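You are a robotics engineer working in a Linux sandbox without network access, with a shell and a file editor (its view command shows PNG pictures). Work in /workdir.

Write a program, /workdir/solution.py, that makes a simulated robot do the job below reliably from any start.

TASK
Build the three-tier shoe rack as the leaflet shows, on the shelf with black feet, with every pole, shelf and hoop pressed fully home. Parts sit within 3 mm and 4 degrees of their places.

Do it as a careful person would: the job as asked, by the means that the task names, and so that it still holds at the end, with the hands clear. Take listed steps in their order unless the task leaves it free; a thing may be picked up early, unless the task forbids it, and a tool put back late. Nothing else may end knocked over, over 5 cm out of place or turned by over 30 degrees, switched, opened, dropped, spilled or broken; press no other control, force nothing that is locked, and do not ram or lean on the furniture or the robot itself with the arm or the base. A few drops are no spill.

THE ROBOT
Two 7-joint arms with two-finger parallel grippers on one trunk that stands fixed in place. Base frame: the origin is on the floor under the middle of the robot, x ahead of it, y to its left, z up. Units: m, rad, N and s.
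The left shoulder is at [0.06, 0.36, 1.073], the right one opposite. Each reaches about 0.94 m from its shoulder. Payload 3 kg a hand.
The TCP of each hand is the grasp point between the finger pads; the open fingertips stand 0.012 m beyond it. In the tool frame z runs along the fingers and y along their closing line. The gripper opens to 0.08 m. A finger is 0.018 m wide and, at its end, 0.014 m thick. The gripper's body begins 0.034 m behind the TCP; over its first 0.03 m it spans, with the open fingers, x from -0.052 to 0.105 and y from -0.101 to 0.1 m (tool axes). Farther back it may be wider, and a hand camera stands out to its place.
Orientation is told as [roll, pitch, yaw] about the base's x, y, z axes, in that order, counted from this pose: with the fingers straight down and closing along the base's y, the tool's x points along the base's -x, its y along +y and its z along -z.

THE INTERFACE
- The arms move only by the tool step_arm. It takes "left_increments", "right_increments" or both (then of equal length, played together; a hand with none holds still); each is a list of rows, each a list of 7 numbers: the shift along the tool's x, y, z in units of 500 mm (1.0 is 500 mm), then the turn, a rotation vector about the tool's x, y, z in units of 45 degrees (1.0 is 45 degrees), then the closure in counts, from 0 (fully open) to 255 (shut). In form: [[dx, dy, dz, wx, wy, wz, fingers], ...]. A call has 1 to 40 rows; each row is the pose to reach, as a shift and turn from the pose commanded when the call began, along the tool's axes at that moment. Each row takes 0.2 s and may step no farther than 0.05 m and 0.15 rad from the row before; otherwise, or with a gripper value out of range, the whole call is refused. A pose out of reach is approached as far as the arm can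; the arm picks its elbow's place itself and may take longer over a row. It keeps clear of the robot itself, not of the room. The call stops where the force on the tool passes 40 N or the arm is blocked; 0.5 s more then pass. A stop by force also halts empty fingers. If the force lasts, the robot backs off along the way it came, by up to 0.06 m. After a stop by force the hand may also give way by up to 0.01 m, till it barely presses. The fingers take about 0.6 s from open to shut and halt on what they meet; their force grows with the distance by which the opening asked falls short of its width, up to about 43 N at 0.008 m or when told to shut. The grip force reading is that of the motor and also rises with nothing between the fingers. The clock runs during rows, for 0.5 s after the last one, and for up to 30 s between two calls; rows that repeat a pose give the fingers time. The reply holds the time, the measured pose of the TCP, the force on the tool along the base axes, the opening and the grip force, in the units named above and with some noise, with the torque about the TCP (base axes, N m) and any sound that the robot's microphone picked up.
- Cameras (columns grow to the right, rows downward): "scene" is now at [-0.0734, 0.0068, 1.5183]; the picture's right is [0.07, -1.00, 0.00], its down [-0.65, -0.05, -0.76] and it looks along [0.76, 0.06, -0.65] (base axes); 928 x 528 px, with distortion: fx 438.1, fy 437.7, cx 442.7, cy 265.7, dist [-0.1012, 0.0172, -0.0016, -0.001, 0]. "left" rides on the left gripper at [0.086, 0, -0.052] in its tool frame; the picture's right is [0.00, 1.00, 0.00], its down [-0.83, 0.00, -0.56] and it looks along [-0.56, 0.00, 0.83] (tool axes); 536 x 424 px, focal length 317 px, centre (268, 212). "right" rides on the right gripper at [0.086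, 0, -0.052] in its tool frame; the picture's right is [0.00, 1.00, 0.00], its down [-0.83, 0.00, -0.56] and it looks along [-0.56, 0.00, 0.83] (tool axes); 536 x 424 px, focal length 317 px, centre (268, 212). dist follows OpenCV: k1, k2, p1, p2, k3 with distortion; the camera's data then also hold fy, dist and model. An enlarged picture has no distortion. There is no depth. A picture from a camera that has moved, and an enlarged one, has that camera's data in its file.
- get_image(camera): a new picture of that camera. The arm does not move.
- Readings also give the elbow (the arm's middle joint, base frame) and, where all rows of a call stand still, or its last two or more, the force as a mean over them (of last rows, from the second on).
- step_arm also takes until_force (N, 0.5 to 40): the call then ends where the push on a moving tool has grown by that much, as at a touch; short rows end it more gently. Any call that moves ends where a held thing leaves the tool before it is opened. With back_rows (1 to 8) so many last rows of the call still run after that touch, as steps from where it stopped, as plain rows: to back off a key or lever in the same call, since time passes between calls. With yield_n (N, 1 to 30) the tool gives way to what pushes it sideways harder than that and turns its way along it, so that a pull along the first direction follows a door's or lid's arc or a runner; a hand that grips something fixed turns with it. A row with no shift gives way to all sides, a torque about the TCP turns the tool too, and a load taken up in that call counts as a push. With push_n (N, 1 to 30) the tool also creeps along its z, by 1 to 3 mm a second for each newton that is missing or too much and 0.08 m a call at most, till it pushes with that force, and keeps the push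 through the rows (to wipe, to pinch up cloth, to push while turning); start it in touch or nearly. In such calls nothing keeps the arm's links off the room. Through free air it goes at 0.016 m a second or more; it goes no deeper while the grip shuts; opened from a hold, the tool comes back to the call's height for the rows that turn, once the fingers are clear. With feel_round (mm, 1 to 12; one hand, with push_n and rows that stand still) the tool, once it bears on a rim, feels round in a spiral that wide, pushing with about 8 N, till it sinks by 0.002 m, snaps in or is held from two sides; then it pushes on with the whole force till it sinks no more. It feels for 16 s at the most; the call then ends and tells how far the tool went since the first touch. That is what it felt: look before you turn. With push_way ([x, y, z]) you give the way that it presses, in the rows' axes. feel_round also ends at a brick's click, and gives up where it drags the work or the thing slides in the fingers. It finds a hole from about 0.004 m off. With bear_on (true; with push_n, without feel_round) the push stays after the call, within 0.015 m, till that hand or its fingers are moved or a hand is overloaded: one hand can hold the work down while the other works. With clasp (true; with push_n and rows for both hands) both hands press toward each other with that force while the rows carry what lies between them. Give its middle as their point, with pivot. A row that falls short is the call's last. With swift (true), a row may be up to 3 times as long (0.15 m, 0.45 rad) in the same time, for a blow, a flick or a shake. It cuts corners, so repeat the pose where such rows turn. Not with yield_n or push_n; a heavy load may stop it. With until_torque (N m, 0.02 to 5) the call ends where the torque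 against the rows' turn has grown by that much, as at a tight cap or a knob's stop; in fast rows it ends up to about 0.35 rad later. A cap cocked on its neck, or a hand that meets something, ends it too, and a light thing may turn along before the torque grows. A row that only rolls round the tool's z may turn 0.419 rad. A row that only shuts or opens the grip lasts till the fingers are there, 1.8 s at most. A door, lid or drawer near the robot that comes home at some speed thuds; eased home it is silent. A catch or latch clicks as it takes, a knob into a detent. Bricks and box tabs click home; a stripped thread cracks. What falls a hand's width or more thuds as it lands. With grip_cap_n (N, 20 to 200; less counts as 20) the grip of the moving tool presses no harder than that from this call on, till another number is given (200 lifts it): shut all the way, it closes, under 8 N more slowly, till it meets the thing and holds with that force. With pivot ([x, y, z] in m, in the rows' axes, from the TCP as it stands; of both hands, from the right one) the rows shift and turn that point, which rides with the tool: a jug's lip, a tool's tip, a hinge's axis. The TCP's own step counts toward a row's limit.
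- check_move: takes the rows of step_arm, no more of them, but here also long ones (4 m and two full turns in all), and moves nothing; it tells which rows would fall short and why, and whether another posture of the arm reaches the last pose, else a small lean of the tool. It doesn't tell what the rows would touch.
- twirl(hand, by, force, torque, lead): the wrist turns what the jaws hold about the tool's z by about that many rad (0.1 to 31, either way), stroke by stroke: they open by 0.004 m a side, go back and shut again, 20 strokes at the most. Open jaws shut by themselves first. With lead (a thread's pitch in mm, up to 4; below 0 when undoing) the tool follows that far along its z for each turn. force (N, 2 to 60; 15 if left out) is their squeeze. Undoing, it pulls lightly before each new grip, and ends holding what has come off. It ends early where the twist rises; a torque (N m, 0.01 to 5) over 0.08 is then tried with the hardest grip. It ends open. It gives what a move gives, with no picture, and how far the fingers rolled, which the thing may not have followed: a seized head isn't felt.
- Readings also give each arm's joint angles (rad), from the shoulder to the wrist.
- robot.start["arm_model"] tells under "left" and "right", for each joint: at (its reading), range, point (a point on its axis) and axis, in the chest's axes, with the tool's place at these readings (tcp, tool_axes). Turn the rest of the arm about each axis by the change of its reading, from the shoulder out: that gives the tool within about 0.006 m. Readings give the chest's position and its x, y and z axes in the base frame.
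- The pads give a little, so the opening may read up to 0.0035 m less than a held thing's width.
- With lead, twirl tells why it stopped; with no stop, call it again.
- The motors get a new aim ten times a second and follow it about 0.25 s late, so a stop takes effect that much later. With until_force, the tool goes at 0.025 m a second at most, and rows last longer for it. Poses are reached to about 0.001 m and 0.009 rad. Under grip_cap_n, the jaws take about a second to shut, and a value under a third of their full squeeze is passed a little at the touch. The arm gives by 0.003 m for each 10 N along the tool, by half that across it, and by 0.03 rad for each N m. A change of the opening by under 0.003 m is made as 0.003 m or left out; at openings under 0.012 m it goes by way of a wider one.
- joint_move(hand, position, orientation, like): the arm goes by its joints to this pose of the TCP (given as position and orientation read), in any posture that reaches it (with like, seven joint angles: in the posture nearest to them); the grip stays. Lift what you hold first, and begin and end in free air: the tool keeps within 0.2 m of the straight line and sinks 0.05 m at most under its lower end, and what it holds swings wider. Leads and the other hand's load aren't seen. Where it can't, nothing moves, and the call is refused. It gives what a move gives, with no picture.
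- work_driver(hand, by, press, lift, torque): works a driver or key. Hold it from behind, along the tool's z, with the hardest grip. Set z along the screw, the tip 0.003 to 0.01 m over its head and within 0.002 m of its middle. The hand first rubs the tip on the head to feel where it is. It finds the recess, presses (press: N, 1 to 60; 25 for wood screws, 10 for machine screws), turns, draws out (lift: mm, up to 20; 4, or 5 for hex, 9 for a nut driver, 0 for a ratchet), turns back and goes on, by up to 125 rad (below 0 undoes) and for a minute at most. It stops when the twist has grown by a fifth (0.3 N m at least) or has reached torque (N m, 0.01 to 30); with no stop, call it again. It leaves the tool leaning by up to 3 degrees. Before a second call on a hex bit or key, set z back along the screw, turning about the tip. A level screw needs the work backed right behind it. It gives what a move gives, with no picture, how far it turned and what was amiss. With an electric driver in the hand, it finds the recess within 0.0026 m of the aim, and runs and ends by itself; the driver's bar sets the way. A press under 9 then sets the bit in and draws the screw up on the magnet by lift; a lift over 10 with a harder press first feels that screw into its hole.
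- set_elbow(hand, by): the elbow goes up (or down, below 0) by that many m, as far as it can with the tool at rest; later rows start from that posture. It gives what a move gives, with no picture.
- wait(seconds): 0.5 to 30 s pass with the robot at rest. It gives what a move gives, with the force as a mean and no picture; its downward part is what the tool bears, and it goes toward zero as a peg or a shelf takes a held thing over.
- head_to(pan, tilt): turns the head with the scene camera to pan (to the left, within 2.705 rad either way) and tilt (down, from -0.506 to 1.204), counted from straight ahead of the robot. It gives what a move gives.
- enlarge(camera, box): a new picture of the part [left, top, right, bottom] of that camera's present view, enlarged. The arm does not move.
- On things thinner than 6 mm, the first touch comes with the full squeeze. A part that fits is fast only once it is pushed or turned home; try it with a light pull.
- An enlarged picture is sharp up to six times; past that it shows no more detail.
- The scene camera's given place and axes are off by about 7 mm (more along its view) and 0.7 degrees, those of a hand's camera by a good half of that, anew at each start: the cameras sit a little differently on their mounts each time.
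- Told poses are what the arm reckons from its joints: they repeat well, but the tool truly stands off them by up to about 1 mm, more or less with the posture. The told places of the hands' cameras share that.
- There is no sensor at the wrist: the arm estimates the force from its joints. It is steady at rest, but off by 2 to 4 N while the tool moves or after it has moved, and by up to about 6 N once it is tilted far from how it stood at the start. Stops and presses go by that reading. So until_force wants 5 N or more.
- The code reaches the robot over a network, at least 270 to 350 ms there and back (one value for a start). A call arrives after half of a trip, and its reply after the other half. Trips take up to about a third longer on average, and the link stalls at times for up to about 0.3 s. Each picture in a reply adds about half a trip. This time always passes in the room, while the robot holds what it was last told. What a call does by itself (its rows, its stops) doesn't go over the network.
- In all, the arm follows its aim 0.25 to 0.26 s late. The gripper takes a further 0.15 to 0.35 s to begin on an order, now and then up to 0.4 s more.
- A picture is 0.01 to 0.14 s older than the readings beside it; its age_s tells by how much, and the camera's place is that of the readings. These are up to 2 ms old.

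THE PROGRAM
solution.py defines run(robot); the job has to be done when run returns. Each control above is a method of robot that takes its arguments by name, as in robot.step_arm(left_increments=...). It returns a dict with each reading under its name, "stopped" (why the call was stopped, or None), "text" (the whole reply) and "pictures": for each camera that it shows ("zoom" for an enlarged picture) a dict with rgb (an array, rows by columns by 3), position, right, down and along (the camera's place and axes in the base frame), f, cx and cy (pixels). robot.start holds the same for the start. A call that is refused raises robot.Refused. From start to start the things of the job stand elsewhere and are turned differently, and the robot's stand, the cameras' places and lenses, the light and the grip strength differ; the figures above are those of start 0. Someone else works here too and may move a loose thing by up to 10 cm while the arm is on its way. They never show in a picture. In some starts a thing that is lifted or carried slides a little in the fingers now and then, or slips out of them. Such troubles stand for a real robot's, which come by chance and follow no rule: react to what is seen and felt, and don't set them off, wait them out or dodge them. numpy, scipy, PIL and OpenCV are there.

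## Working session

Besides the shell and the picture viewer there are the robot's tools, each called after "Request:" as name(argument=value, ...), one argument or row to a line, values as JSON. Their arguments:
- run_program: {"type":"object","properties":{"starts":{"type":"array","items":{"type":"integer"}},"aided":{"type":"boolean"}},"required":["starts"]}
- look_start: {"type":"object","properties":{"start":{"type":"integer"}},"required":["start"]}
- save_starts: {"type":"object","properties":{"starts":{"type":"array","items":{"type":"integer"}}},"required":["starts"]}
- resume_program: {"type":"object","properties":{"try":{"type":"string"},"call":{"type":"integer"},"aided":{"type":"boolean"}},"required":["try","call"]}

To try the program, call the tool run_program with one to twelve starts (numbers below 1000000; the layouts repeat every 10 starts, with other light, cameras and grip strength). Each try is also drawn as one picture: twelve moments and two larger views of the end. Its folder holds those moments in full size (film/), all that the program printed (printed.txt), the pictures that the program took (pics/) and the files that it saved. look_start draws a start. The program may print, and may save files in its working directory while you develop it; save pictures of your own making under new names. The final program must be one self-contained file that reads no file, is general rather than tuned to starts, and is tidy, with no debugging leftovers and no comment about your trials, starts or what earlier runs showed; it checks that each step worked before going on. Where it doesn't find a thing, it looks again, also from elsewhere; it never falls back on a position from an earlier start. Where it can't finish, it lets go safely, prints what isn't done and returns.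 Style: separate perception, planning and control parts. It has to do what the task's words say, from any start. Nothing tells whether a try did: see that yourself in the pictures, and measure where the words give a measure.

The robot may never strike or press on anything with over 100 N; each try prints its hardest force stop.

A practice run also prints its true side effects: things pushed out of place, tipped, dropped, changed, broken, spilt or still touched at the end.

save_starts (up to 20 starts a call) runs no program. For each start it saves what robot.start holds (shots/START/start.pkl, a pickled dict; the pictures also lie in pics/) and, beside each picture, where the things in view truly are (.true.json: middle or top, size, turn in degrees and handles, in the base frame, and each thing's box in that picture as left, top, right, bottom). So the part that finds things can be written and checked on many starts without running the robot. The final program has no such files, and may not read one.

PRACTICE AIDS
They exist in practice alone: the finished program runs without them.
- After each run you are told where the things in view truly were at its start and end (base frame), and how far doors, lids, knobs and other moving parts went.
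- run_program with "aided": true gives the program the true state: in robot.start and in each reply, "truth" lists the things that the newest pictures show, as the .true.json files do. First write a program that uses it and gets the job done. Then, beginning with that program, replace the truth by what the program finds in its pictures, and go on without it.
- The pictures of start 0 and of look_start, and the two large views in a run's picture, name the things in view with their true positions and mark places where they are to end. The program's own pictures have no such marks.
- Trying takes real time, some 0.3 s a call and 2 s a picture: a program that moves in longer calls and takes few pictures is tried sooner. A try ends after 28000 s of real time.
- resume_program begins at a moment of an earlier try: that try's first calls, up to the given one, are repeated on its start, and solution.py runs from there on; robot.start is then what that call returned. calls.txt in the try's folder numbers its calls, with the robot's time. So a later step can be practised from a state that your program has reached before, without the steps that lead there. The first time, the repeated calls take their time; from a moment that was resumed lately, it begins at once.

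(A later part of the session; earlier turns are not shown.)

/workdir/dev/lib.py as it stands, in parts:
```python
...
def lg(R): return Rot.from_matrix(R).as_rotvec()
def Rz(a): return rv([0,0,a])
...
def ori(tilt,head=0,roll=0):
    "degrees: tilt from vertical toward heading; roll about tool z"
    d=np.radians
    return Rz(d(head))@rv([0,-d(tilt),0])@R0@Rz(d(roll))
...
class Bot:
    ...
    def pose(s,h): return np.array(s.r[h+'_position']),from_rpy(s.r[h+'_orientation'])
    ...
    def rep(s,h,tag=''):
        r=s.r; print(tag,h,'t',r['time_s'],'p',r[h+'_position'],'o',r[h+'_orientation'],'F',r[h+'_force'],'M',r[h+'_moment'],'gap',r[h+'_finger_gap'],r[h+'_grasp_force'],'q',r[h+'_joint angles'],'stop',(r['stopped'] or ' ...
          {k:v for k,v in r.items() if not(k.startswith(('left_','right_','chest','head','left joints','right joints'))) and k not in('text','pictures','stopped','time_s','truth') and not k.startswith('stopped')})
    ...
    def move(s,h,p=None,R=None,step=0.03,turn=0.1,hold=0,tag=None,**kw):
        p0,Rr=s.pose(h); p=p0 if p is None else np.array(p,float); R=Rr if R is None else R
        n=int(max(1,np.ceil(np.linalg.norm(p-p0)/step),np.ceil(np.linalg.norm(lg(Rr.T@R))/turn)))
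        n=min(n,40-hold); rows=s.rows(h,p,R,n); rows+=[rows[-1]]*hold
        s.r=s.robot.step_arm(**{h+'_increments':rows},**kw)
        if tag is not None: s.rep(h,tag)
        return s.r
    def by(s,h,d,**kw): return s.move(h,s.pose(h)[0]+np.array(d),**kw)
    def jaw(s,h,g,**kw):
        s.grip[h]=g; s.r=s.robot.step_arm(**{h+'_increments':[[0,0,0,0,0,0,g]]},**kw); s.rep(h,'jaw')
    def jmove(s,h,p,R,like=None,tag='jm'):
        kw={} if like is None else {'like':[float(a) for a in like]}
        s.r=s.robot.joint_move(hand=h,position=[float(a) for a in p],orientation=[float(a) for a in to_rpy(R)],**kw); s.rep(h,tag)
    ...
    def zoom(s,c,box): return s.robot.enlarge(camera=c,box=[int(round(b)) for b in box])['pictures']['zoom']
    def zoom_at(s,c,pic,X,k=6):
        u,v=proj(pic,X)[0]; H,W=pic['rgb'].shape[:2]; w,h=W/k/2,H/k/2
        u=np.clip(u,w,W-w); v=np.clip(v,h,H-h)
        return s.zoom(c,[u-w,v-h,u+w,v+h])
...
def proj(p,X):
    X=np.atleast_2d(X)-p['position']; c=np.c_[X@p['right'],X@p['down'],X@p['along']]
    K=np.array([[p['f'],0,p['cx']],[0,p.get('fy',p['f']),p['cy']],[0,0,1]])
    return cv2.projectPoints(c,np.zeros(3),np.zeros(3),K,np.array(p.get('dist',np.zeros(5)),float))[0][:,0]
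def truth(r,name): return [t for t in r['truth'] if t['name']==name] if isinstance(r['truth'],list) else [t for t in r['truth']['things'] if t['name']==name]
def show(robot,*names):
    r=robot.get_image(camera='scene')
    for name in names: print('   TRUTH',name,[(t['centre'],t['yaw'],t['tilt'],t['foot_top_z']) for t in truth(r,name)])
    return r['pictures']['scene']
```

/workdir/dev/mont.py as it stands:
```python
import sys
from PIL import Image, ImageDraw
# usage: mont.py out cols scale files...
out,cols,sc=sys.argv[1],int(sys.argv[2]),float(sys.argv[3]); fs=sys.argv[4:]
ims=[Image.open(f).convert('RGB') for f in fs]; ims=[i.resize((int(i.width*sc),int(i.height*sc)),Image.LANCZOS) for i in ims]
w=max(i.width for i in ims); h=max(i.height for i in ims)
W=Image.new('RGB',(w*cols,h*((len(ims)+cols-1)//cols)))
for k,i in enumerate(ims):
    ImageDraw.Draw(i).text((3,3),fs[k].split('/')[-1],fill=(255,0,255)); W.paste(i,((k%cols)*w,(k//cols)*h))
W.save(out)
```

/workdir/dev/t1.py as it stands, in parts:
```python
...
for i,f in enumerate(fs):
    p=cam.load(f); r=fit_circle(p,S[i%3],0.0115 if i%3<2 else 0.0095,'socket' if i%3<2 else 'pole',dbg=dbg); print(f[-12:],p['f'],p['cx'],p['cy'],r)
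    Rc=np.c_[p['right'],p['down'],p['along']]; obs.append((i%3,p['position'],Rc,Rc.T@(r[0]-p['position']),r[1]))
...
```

View /workdir/pics/m1.png

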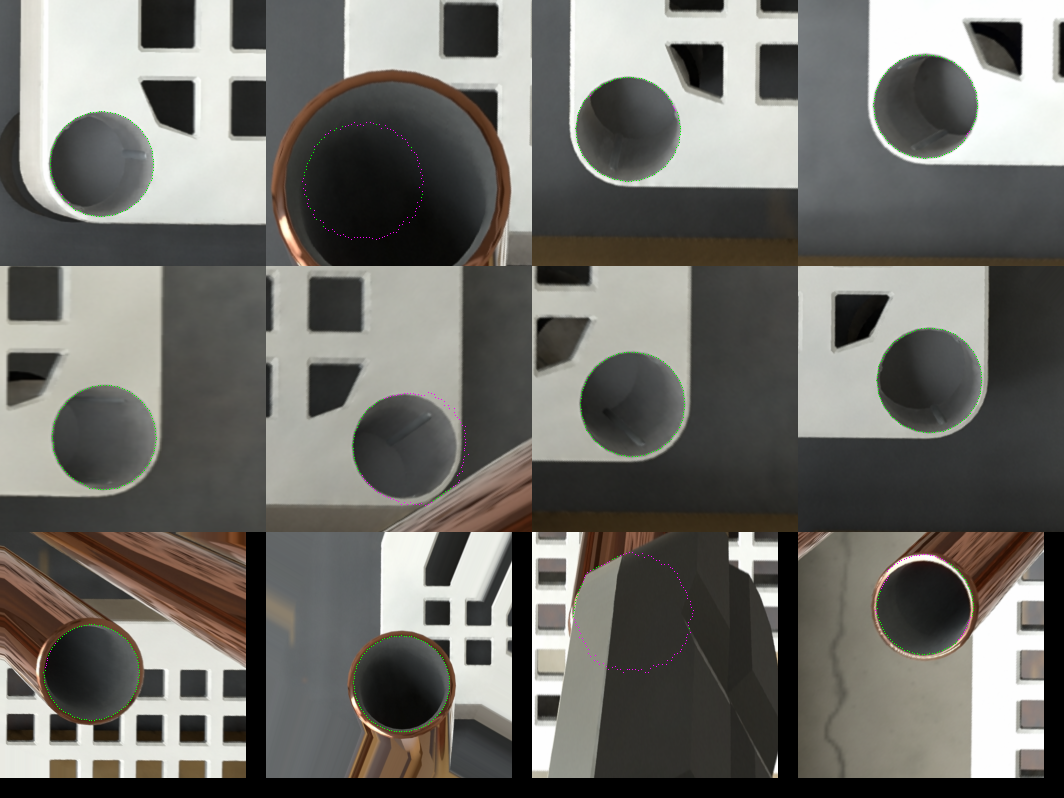

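```bash
cd /workdir; sed -i 's/0.0115 if/0.0104 if/; s/; obs.append(\(.*\))$/\n    if r[2]>0.55: obs.append(\1)/; s/; print(f\[-12:\].*$//' dev/t1.py; python3 dev/t1.py; d=runs/007_start4/pics; python3 dev/mont.py pics/m1.png 3 1 $d/040_zoom.png $d/042_zoom.png $d/039_left.png
```

```text
[-0.0057  0.0027 -0.0002 -0.0041  0.002   0.0044]
[[0.6766 0.2056 0.778 ]
 [0.8522 0.2065 0.7784]
 [0.6841 0.2698 0.9267]] 0.17559387728252268
[[ 0.02 -0.07 -0.32  0.12  0.14  0.11  0.18 -0.04 -0.15 -0.03]
 [ 0.08 -0.02 -0.03  0.15 -0.15 -0.07 -0.18 -0.05  0.04  0.26]
 [ 0.03  0.    0.15 -0.03 -0.01 -0.05  0.03  0.   -0.02 -0.11]]
0 10.506; 1 10.497; 2 9.776; 1 10.491; 2 9.811; 0 10.515; 1 10.519; 0 10.482; 1 10.497; 2 9.86; 
```

View /workdir/pics/m1.png

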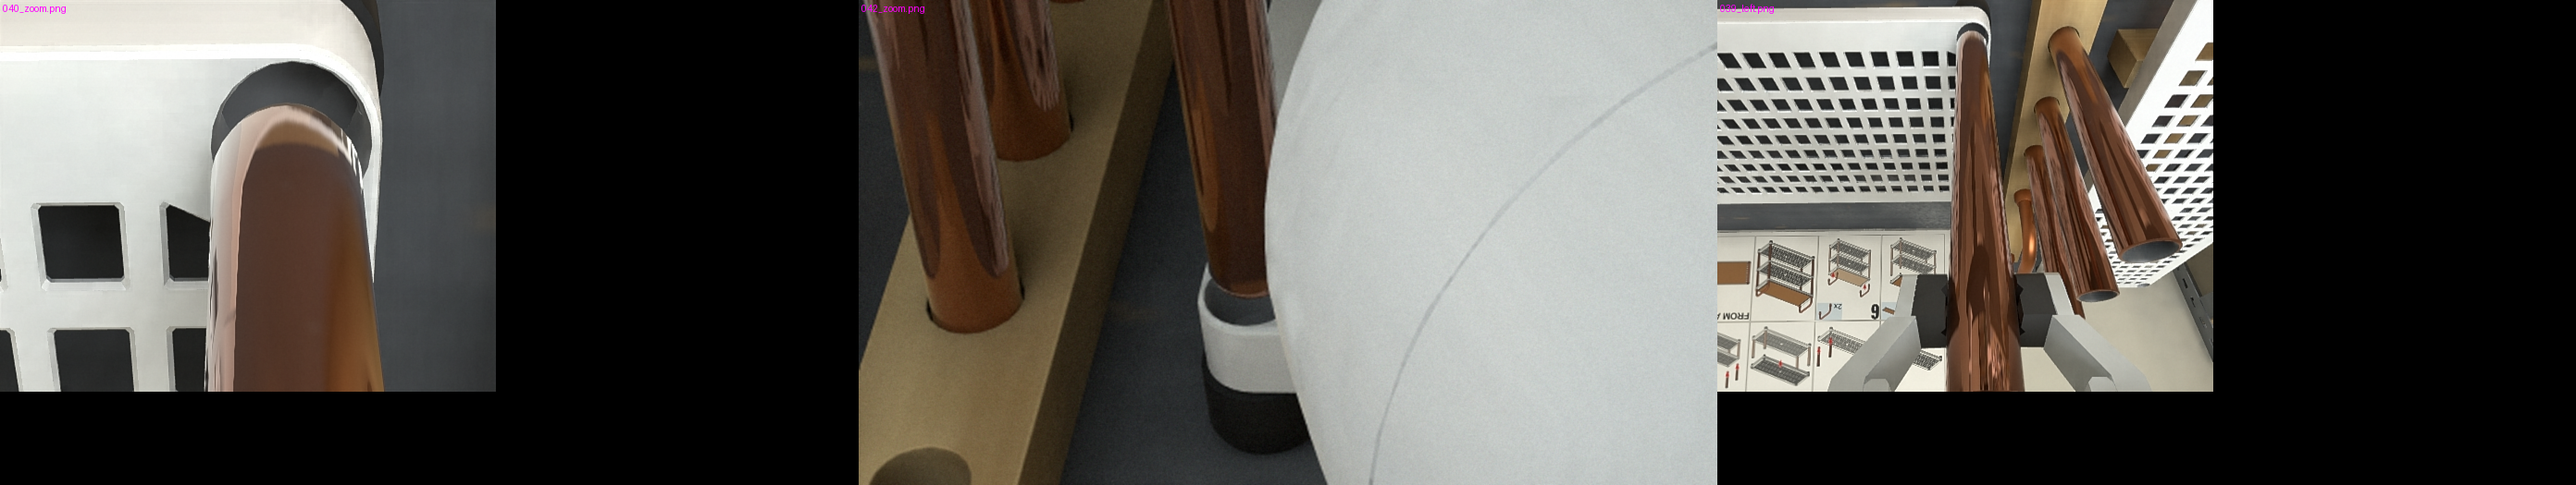

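```bash
cd /workdir
cat > dev/e4.py <<'EOF'
SG={'left':1,'right':-1}
NAT=[0.1,0.3,0,1.9,0,0.7,0.1]
def park(b,h): b.jmove(h,[0.38,SG[h]*0.47,1.25],ori(15),like=[-0.2,-0.8,0,2.3,0,1.3,-0.2],tag='park')
def go(b,h,p,R,**kw):
    b.move(h,p,R,**kw)
    if np.linalg.norm(b.pose(h)[0]-p)>0.0005 or np.linalg.norm(lg(b.pose(h)[1].T@R))>0.004: b.move(h,p,R)
def pole(b,h,T,S,tilt,head):
    R=ori(tilt,head); R2=ori(tilt,0); b.grip[h]=128
    b.jmove(h,T+[0,0,0.08],R,like=NAT); b.jaw(h,128)
    go(b,h,T+[0,0,0.02],R); go(b,h,T-[0,0,0.016],R,step=0.012,tag='at')
    b.jaw(h,255)
    b.by(h,[0,0,0.04],step=0.01); p=b.pose(h)[0]; p[2]=S[2]+0.172+0.02; b.move(h,p)
    P=S+[0,0,0.172+0.005]
    b.move(h,P+[0,0,0.015],R2); go(b,h,P,R2); b.rep(h,'over')
    b.by(h,[0,0,-0.02],step=0.003,until_force=8,tag='down')
    b.by(h,[0,0,-0.02],step=0.003,until_force=28,tag='press')
    b.jaw(h,128); b.by(h,[0,0,0.06])
def run(robot):
    b=Bot(robot)
    robot.head_to(pan=0,tilt=0.62)
    park(b,'left'); park(b,'right'); show(robot)
    for h,y in(('left',0.27),('right',-0.34)):
        for x,sx,tilt in((0.795,1,12),(0.74,-1,5)):
            pole(b,h,np.array([x,y,0.928]),np.array([0.765+sx*0.088,-0.035+SG[h]*0.2405,0.779]),tilt,SG[h]*25 if tilt>8 else 0)
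        if h=='left':
            b.jmove(h,[0.80,0.422,0.92],ori(10),like=NAT); b.jaw(h,100)
            b.move(h,[0.80,0.422,0.83]); b.by(h,[0,0,-0.03],step=0.004,until_force=6,tag='touch')
            b.by(h,[0,0,-0.005],hold=2,tag='lean')
            b.by(h,[-0.062,0,0],step=0.006,hold=2,tag='drag'); b.by(h,[0,0,0.1])
        park(b,h)
    pic=show(robot,'copper pole','footed shelf','grid shelf','drying rest')
    for sx in(-1,1):
        for sy in(-1,1): b.zoom_at('scene',pic,[0.765+sx*0.088,-0.035+sy*0.2405,0.951],6)
EOF
cat dev/lib.py dev/e4.py > solution.py
cat > dev/p.sh <<'EOF'
#!/bin/bash
# print last run's log compactly
d=${1:-$(ls -d /workdir/runs/* | tail -1)}; echo $d; sed 's/ M \[[^]]*\]//; s/ stop  {}//; s/the force on the tool changed.*{/ {/' $d/printed.txt | cut -c1-${2:-230}
EOF
chmod +x dev/p.sh
```

```text
(no output)
```

Request:
run_program(
  starts=[4],
  aided=true,
)

```text
start 4: the program ran to its end; ended at 130 s after 82 calls; force stops 0; side effects: none; picture: runs/008_start4/film.png
truly, at the start (base frame, m): footed shelf middle [0.765, -0.035, 0.76], turned -90.0 degrees; grid shelf middle [0.85, 0.422, 0.787], turned 0.0 degrees; wood-topped shelf middle [0.85, -0.492, 0.788], turned 0.0 degrees; copper pole middle [0.63, 0.27, 0.834], turned -90.0 degrees; copper pole middle [0.685, 0.27, 0.834], turned -90.0 degrees; copper pole middle [0.74, 0.27, 0.834], turned -90.0 degrees; copper pole middle [0.795, 0.27, 0.834], turned -90.0 degrees; copper pole middle [0.63, -0.34, 0.834], turned -90.0 degrees; copper pole middle [0.685, -0.34, 0.834], turned -90.0 degrees; copper pole middle [0.74, -0.34, 0.834], turned -90.0 degrees; copper pole middle [0.795, -0.34, 0.834], turned -90.0 degrees; copper hoop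 middle [0.955, 0.27, 0.802], turned -90.0 degrees; copper hoop middle [0.955, -0.34, 0.802], turned -90.0 degrees; drying block middle [0.835, -0.34, 0.754], turned -90.0 degrees; drying rest middle [0.85, -0.492, 0.762], turned -90.0 degrees; drying block middle [0.835, 0.27, 0.754], turned -90.0 degrees
truly, at the end (base frame, m): footed shelf middle [0.765, -0.036, 0.76], turned -90.0 degrees; grid shelf middle [0.791, 0.421, 0.787], turned 0.0 degrees; wood-topped shelf middle [0.85, -0.492, 0.788], turned 0.0 degrees; copper pole middle [0.63, 0.27, 0.834], turned -90.0 degrees; copper pole middle [0.685, 0.27, 0.834], turned -90.0 degrees; copper pole middle [-0.004, 0.176, 0.056], turned -104.0 degrees; copper pole middle [0.854, 0.205, 0.861], turned -114.0 degrees; copper pole middle [0.63, -0.34, 0.834], turned -90.0 degrees; copper pole middle [0.685, -0.34, 0.834], turned -90.0 degrees; copper pole middle [0.686, -0.28, 0.869], turned -113.0 degrees; copper pole middle [0.855, -0.276, 0.857], turned -66.0 degrees; copper hoop middle [0.955, 0.27, 0.802], turned -90.0 degrees; copper hoop middle [0.955, -0.34, 0.802], turned -90.0 degrees
-0.08, 1.196, 0.044, 0.892, 0.093] stop  {}
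jm right t 103.2 p [0.7396, -0.3405, 1.0076] o [0.002, -0.092, -0.002] F [-0.3, -1.1, 0.1] M [0.11, 0.17, 0.02] gap 0.04 0.0 q [0.054, 0.407, -0.028, 1.7, 0.012, 0.942, 0.023] stop  {}
jaw right t 104.3 p [0.7396, -0.34, 1.0077] o [0.002, -0.087, 0.0] F [-0.5, -0.7, 0.6] M [0.04, 0.15, -0.08] gap 0.04 0.0 q [0.054, 0.41, -0.028, 1.693, 0.012, 0.951, 0.023] stop  {}
at right t 108.2 p [0.7393, -0.3404, 0.9118] o [0.002, -0.089, 0.0] F [-1.2, 0.1, 0.8] M [-0.13, -0.22, 0.03] gap 0.04 0.2 q [0.051, 0.534, -0.024, 1.763, 0.016, 0.757, 0.021] stop  {}
jaw right t 110.7 p [0.7403, -0.34, 0.9122] o [0.002, -0.089, 0.0] F [-0.2, -0.3, 0.2] M [-0.01, 0.07, 0.04] gap 0.0226 46.1 q [0.051, 0.534, -0.024, 1.759, 0.016, 0.759, 0.021] stop  {}
over right t 117.3 p [0.6768, -0.2763, 0.9558] o [-0.007, -0.08, 0.0] F [-1.2, -0.3, -0.5] M [0.08, 0.13, 0.0] gap 0.0226 46.4 q [0.141, 0.316, -0.002, 1.979, -0.026, 0.77, 0.155] stop  {}
down right t 119.1 p [0.6778, -0.276, 0.9511] o [-0.007, -0.08, 0.0] F [1.5, 0.4, 0.3] M [-0.17, 0.37, 0.11] gap 0.0226 45.9 q [0.14, 0.325, -0.002, 1.979, -0.026, 0.759, 0.155] stop stopped in row 5 (right hand): the force on the tool changed by as much as was asked; the  {}
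press right t 121.6 p [0.6804, -0.2751, 0.9507] o [-0.012, -0.091, 0.0] F [1.2, 1.0, 2.9] M [-0.07, 0.16, -0.02] gap 0.0226 45.8 q [0.145, 0.33, -0.003, 1.976, -0.033, 0.749, 0.164] stop stopped in row 7 (right hand): the force on the tool changed by as much as was asked; the  {}
jaw right t 123.1 p [0.6805, -0.2748, 0.9495] o [-0.01, -0.091, 0.0] F [0.2, 0.1, -0.8] M [-0.15, 0.1, 0.01] gap 0.0395 0.0 q [0.145, 0.33, -0.003, 1.977, -0.033, 0.747, 0.164] stop  {}
park right t 127.3 p [0.3796, -0.4703, 1.2502] o [0.0, -0.265, 0.0] F [0.7, 0.1, -0.3] M [-0.08, 0.08, 0.01] gap 0.0395 0.0 q [-0.206, -0.853, -0.113, 2.412, -0.01, 1.323, -0.291] stop  {}
   TRUTH copper pole [([0.63, 0.27, 0.834], -90.0, 0, [0.74, 0.928]), ([0.685, 0.27, 0.834], -90.0, 0, [0.74, 0.928]), ([-0.004, 0.176, 0.056], -104.0, 90, [0.04, 0.073]), ([0.854, 0.205, 0.861], -114.0, 0, [0.767, 0.956]), ([0.63, -0.34, 0.834], -90.0, 0, [0.74, 0.928]), ([0.685, -0.34, 0.834], -90.0, 0, [0.74, 0.928]), ([0.686, -0.28, 0.869], -113.0, 6, [0.774, 0.964]), ([0.855, -0.276, 0.857], -66.0, 1, [0.762, 0.951])]
   TRUTH footed shelf [([0.765, -0.036, 0.76], -90.0, 0, [0.74, 0.779])]
   TRUTH grid shelf [([0.791, 0.421, 0.787], 0.0, 0, [0.769, 0.805])]
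   TRUTH drying rest []
```

```bash
cd /workdir; dev/p.sh | grep -v '^jaw' | head -32; tail -2 $(ls -d runs/* | tail -1)/calls.txt
```

```text
/workdir/runs/008_start4
park left t 3.7 p [0.3796, 0.47, 1.2495] o [0.002, -0.26, 0.004] F [-0.6, 0.5, 0.4] gap 0.0801 0.0 q [-0.206, -0.852, -0.112, 2.412, -0.012, 1.326, -0.286]
park right t 6.2 p [0.3799, -0.47, 1.2495] o [0.003, -0.262, -0.004] F [1.6, -0.3, -1.1] gap 0.0801 0.1 q [-0.206, -0.85, -0.113, 2.412, -0.009, 1.326, -0.288]
jm left t 10.3 p [0.7954, 0.2699, 1.0081] o [-0.002, -0.209, 0.438] F [0.0, 0.8, 1.4] gap 0.0801 0.1 q [0.452, 0.597, -0.393, 1.478, 0.131, 0.929, 0.508]
at left t 15.8 p [0.7958, 0.2705, 0.9116] o [-0.002, -0.208, 0.438] F [-0.4, 0.0, 0.3] gap 0.04 0.1 q [0.426, 0.714, -0.353, 1.539, 0.162, 0.752, 0.503]
over left t 25.5 p [0.8531, 0.2056, 0.9555] o [-0.005, -0.202, 0.0] F [0.0, 0.5, 0.2] gap 0.0221 46.4 q [0.326, 0.881, -0.209, 1.096, 0.15, 0.979, 0.136]
down left t 27.7 p [0.8535, 0.2058, 0.9451] o [-0.003, -0.202, 0.0] F [0.2, 0.2, 0.8] gap 0.0221 45.6 q [0.326, 0.892, -0.206, 1.103, 0.148, 0.962, 0.138] stop stopped in row 7 (left hand):  {}
press left t 30.0 p [0.8543, 0.2055, 0.9395] o [-0.002, -0.204, -0.001] F [-1.8, 2.2, 19.9] gap 0.0221 46.3 q [0.325, 0.906, -0.204, 1.096, 0.148, 0.953, 0.138]
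jm left t 35.4 p [0.7397, 0.2706, 1.0083] o [-0.002, -0.087, 0.0] F [1.4, 0.1, 0.0] gap 0.04 0.0 q [0.202, 0.428, -0.082, 1.665, 0.03, 0.963, 0.115]
at left t 40.3 p [0.7397, 0.2698, 0.9124] o [-0.002, -0.089, 0.0] F [-0.3, -0.3, 0.9] gap 0.04 0.0 q [0.197, 0.55, -0.072, 1.735, 0.038, 0.77, 0.113]
over left t 49.4 p [0.6769, 0.2049, 0.9554] o [-0.002, -0.092, 0.0] F [-0.2, 0.4, 1.7] gap 0.0226 45.7 q [0.298, 0.347, -0.051, 1.936, -0.007, 0.768, 0.255]
down left t 51.2 p [0.6775, 0.205, 0.9507] o [-0.002, -0.092, 0.0] F [-0.7, 0.9, 1.6] gap 0.0226 46.2 q [0.297, 0.356, -0.051, 1.936, -0.007, 0.759, 0.255] stop stopped in row 5 (left hand):  {}
press left t 53.7 p [0.6805, 0.2041, 0.9505] o [-0.002, -0.099, 0.0] F [0.4, 0.9, 1.1] gap 0.0226 46.2 q [0.297, 0.363, -0.049, 1.929, -0.007, 0.754, 0.257] stop stopped in row 7 (left hand):  {}
jm left t 58.1 p [0.7997, 0.4219, 0.92] o [-0.003, -0.176, -0.002] F [1.0, 1.0, 1.5] gap 0.0395 0.0 q [-0.11, 0.672, 0.028, 1.532, 0.002, 0.763, -0.093]
touch left t 63.2 p [0.8002, 0.4218, 0.8184] o [-0.002, -0.178, -0.002] F [-0.2, 0.8, 1.5] gap 0.0486 0.0 q [-0.105, 0.845, 0.024, 1.517, 0.0, 0.604, -0.093] stop stopped in row 6 (left hand):  {}
lean left t 64.6 p [0.8008, 0.422, 0.8182] o [0.0, -0.181, -0.001] F [-2.4, 0.3, 9.4] gap 0.0486 0.0 q [-0.105, 0.846, 0.023, 1.515, 0.0, 0.6, -0.093]
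drag left t 68.1 p [0.7393, 0.4211, 0.818] o [0.0, -0.178, -0.002] F [0.5, -0.1, 9.3] gap 0.0486 0.1 q [-0.117, 0.686, 0.026, 1.817, 0.003, 0.463, -0.103]
park left t 72.9 p [0.3801, 0.4699, 1.2496] o [0.005, -0.262, 0.001] F [0.4, 0.7, 1.3] gap 0.0486 0.1 q [-0.222, -0.85, -0.101, 2.414, -0.003, 1.323, -0.295]
jm right t 77.0 p [0.7952, -0.3398, 1.0088] o [0.002, -0.206, -0.435] F [0.0, -0.1, -1.2] gap 0.0801 0.0 q [0.232, 0.55, -0.232, 1.518, 0.035, 0.901, 0.459]
at right t 83.4 p [0.7945, -0.3403, 0.9124] o [0.004, -0.209, -0.434] F [0.1, 0.2, -0.5] gap 0.04 0.1 q [0.218, 0.667, -0.213, 1.588, 0.052, 0.712, 0.461]
over right t 92.7 p [0.8536, -0.2757, 0.9554] o [0.0, -0.206, -0.002] F [-0.8, -0.1, 0.0] gap 0.0221 46.2 q [0.164, 0.82, -0.082, 1.19, 0.045, 0.929, 0.093]
down right t 95.3 p [0.8536, -0.276, 0.9397] o [-0.002, -0.208, -0.002] F [1.0, 0.3, 0.5] gap 0.0221 46.1 q [0.164, 0.836, -0.082, 1.206, 0.045, 0.895, 0.094] stop stopped in row 7 (right hand):  {}
press right t 97.6 p [0.8543, -0.2757, 0.934] o [-0.004, -0.21, -0.002] F [-2.3, -1.1, 20.2] gap 0.0221 46.1 q [0.164, 0.85, -0.08, 1.197, 0.044, 0.89, 0.094] stop  {'heard': 'snap'}
jm right t 103.2 p [0.7396, -0.3405, 1.0076] o [0.002, -0.092, -0.002] F [-0.3, -1.1, 0.1] gap 0.04 0.0 q [0.054, 0.407, -0.028, 1.7, 0.012, 0.942, 0.023]
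at right t 108.2 p [0.7393, -0.3404, 0.9118] o [0.002, -0.089, 0.0] F [-1.2, 0.1, 0.8] gap 0.04 0.2 q [0.051, 0.534, -0.024, 1.763, 0.016, 0.757, 0.021]
over right t 117.3 p [0.6768, -0.2763, 0.9558] o [-0.007, -0.08, 0.0] F [-1.2, -0.3, -0.5] gap 0.0226 46.4 q [0.141, 0.316, -0.002, 1.979, -0.026, 0.77, 0.155]
down right t 119.1 p [0.6778, -0.276, 0.9511] o [-0.007, -0.08, 0.0] F [1.5, 0.4, 0.3] gap 0.0226 45.9 q [0.14, 0.325, -0.002, 1.979, -0.026, 0.759, 0.155] stop stopped in row 5 (right hand):  {}
press right t 121.6 p [0.6804, -0.2751, 0.9507] o [-0.012, -0.091, 0.0] F [1.2, 1.0, 2.9] gap 0.0226 45.8 q [0.145, 0.33, -0.003, 1.976, -0.033, 0.749, 0.164] stop stopped in row 7 (right hand):  {}
park right t 127.3 p [0.3796, -0.4703, 1.2502] o [0.0, -0.265, 0.0] F [0.7, 0.1, -0.3] gap 0.0395 0.0 q [-0.206, -0.853, -0.113, 2.412, -0.01, 1.323, -0.291]
   TRUTH copper pole [([0.63, 0.27, 0.834], -90.0, 0, [0.74, 0.928]), ([0.685, 0.27, 0.834], -90.0, 0, [0.74, 0.928]), ([-0.004, 0.176, 0.056], -104.0, 90, [0.04, 0.073]), ([0.854, 0.205, 0.861], -114.0, 0, [0.767, 0.956]), ([0.63
   TRUTH footed shelf [([0.765, -0.036, 0.76], -90.0, 0, [0.74, 0.779])]
   TRUTH grid shelf [([0.791, 0.421, 0.787], 0.0, 0, [0.769, 0.805])]
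81 129.3 s enlarge
82 129.8 s enlarge
```

```bash
cd /workdir
cat > dev/e5.py <<'EOF'
SG={'left':1,'right':-1}
NAT=[0.1,0.3,0,1.9,0,0.7,0.1]
def park(b,h): b.jmove(h,[0.38,SG[h]*0.47,1.25],ori(15),like=[-0.2,-0.8,0,2.3,0,1.3,-0.2],tag='park')
def go(b,h,p,R,**kw):
    b.move(h,p,R,**kw)
    if np.linalg.norm(b.pose(h)[0]-p)>0.0005 or np.linalg.norm(lg(b.pose(h)[1].T@R))>0.004: b.move(h,p,R)
def tr(robot,b,h,tag):
    r=robot.get_image(camera=h); p=b.pose(h)[0]
    t=min(truth(r,'copper pole'),key=lambda t:np.linalg.norm(np.array(t['centre'])+[0,0,0.078]-p))
    print('REL',tag,b.r['time_s'],(np.array(t['centre'])-p).round(4),t['tilt'],b.r[h+'_finger_gap'],b.r['stopped'],b.r.get('heard'))
    return r['pictures'][h]
def run(robot):
    b=Bot(robot)
    robot.head_to(pan=0,tilt=0.62)
    park(b,'left'); park(b,'right'); r=robot.get_image(camera='scene'); pic=r['pictures']['scene']
    X=np.array([[x,y,z] for x in(0.52,1.14) for y in(-0.63,0.55) for z in(0.78,0.82)]); uv=proj(pic,X); lo,hi=uv.min(0),uv.max(0); print(lo,hi)
    w=(hi-lo)/[3,2]
    for j in range(2):
        for i in range(3): b.zoom('scene',np.r_[np.maximum(lo+w*[i,j]-6,0),np.minimum(lo+w*[i+1,j+1]+6,[928,528])])
    import json; json.dump(r['truth'],open('truth.json','w'))
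    for h in('left','right'):
        T=min([t for t in truth(r,'copper pole') if t['centre'][1]*SG[h]>0],key=lambda t:t['centre'][0]); T=np.array(T['centre'])+[0,0,0.094]
        R=ori(10); b.grip[h]=128
        b.jmove(h,T+[0,0,0.08],R,like=NAT); b.jaw(h,128)
        rr=robot.get_image(camera=h); b.zoom_at(h,rr['pictures'][h],T,3)
        f=truth(rr,'footed shelf')[0]; a=np.radians(f['yaw']+90); S=np.array(f['centre'])+Rz(a)@[-0.088,SG[h]*0.2405,0.019]
        T2=min(truth(rr,'copper pole'),key=lambda t:np.linalg.norm(t['centre']-T)); T2=np.array(T2['centre'])+[0,0,0.094]; print('MOVED',T2-T); T=T2
        go(b,h,T-[0,0,0.018],R,step=0.02)
        b.jaw(h,255); b.by(h,[0,0,0.07],step=0.015); tr(robot,b,h,'up')
        b.move(h,S+[0,0,0.2]); pic=tr(robot,b,h,'over'); b.zoom_at(h,pic,S,4)
        go(b,h,S+[0,0,0.175],R); pic=tr(robot,b,h,'low'); b.zoom_at(h,pic,S,5)
        b.move(h,S+[0,0,0.2]); b.move(h,T+[0,0,0.04]); tr(robot,b,h,'back')
        b.move(h,T-[0,0,0.018],step=0.005,until_force=6); b.jaw(h,128); b.by(h,[0,0,0.1]); park(b,h)
EOF
cat dev/lib.py dev/e5.py > solution.py
```

```text
(no output)
```

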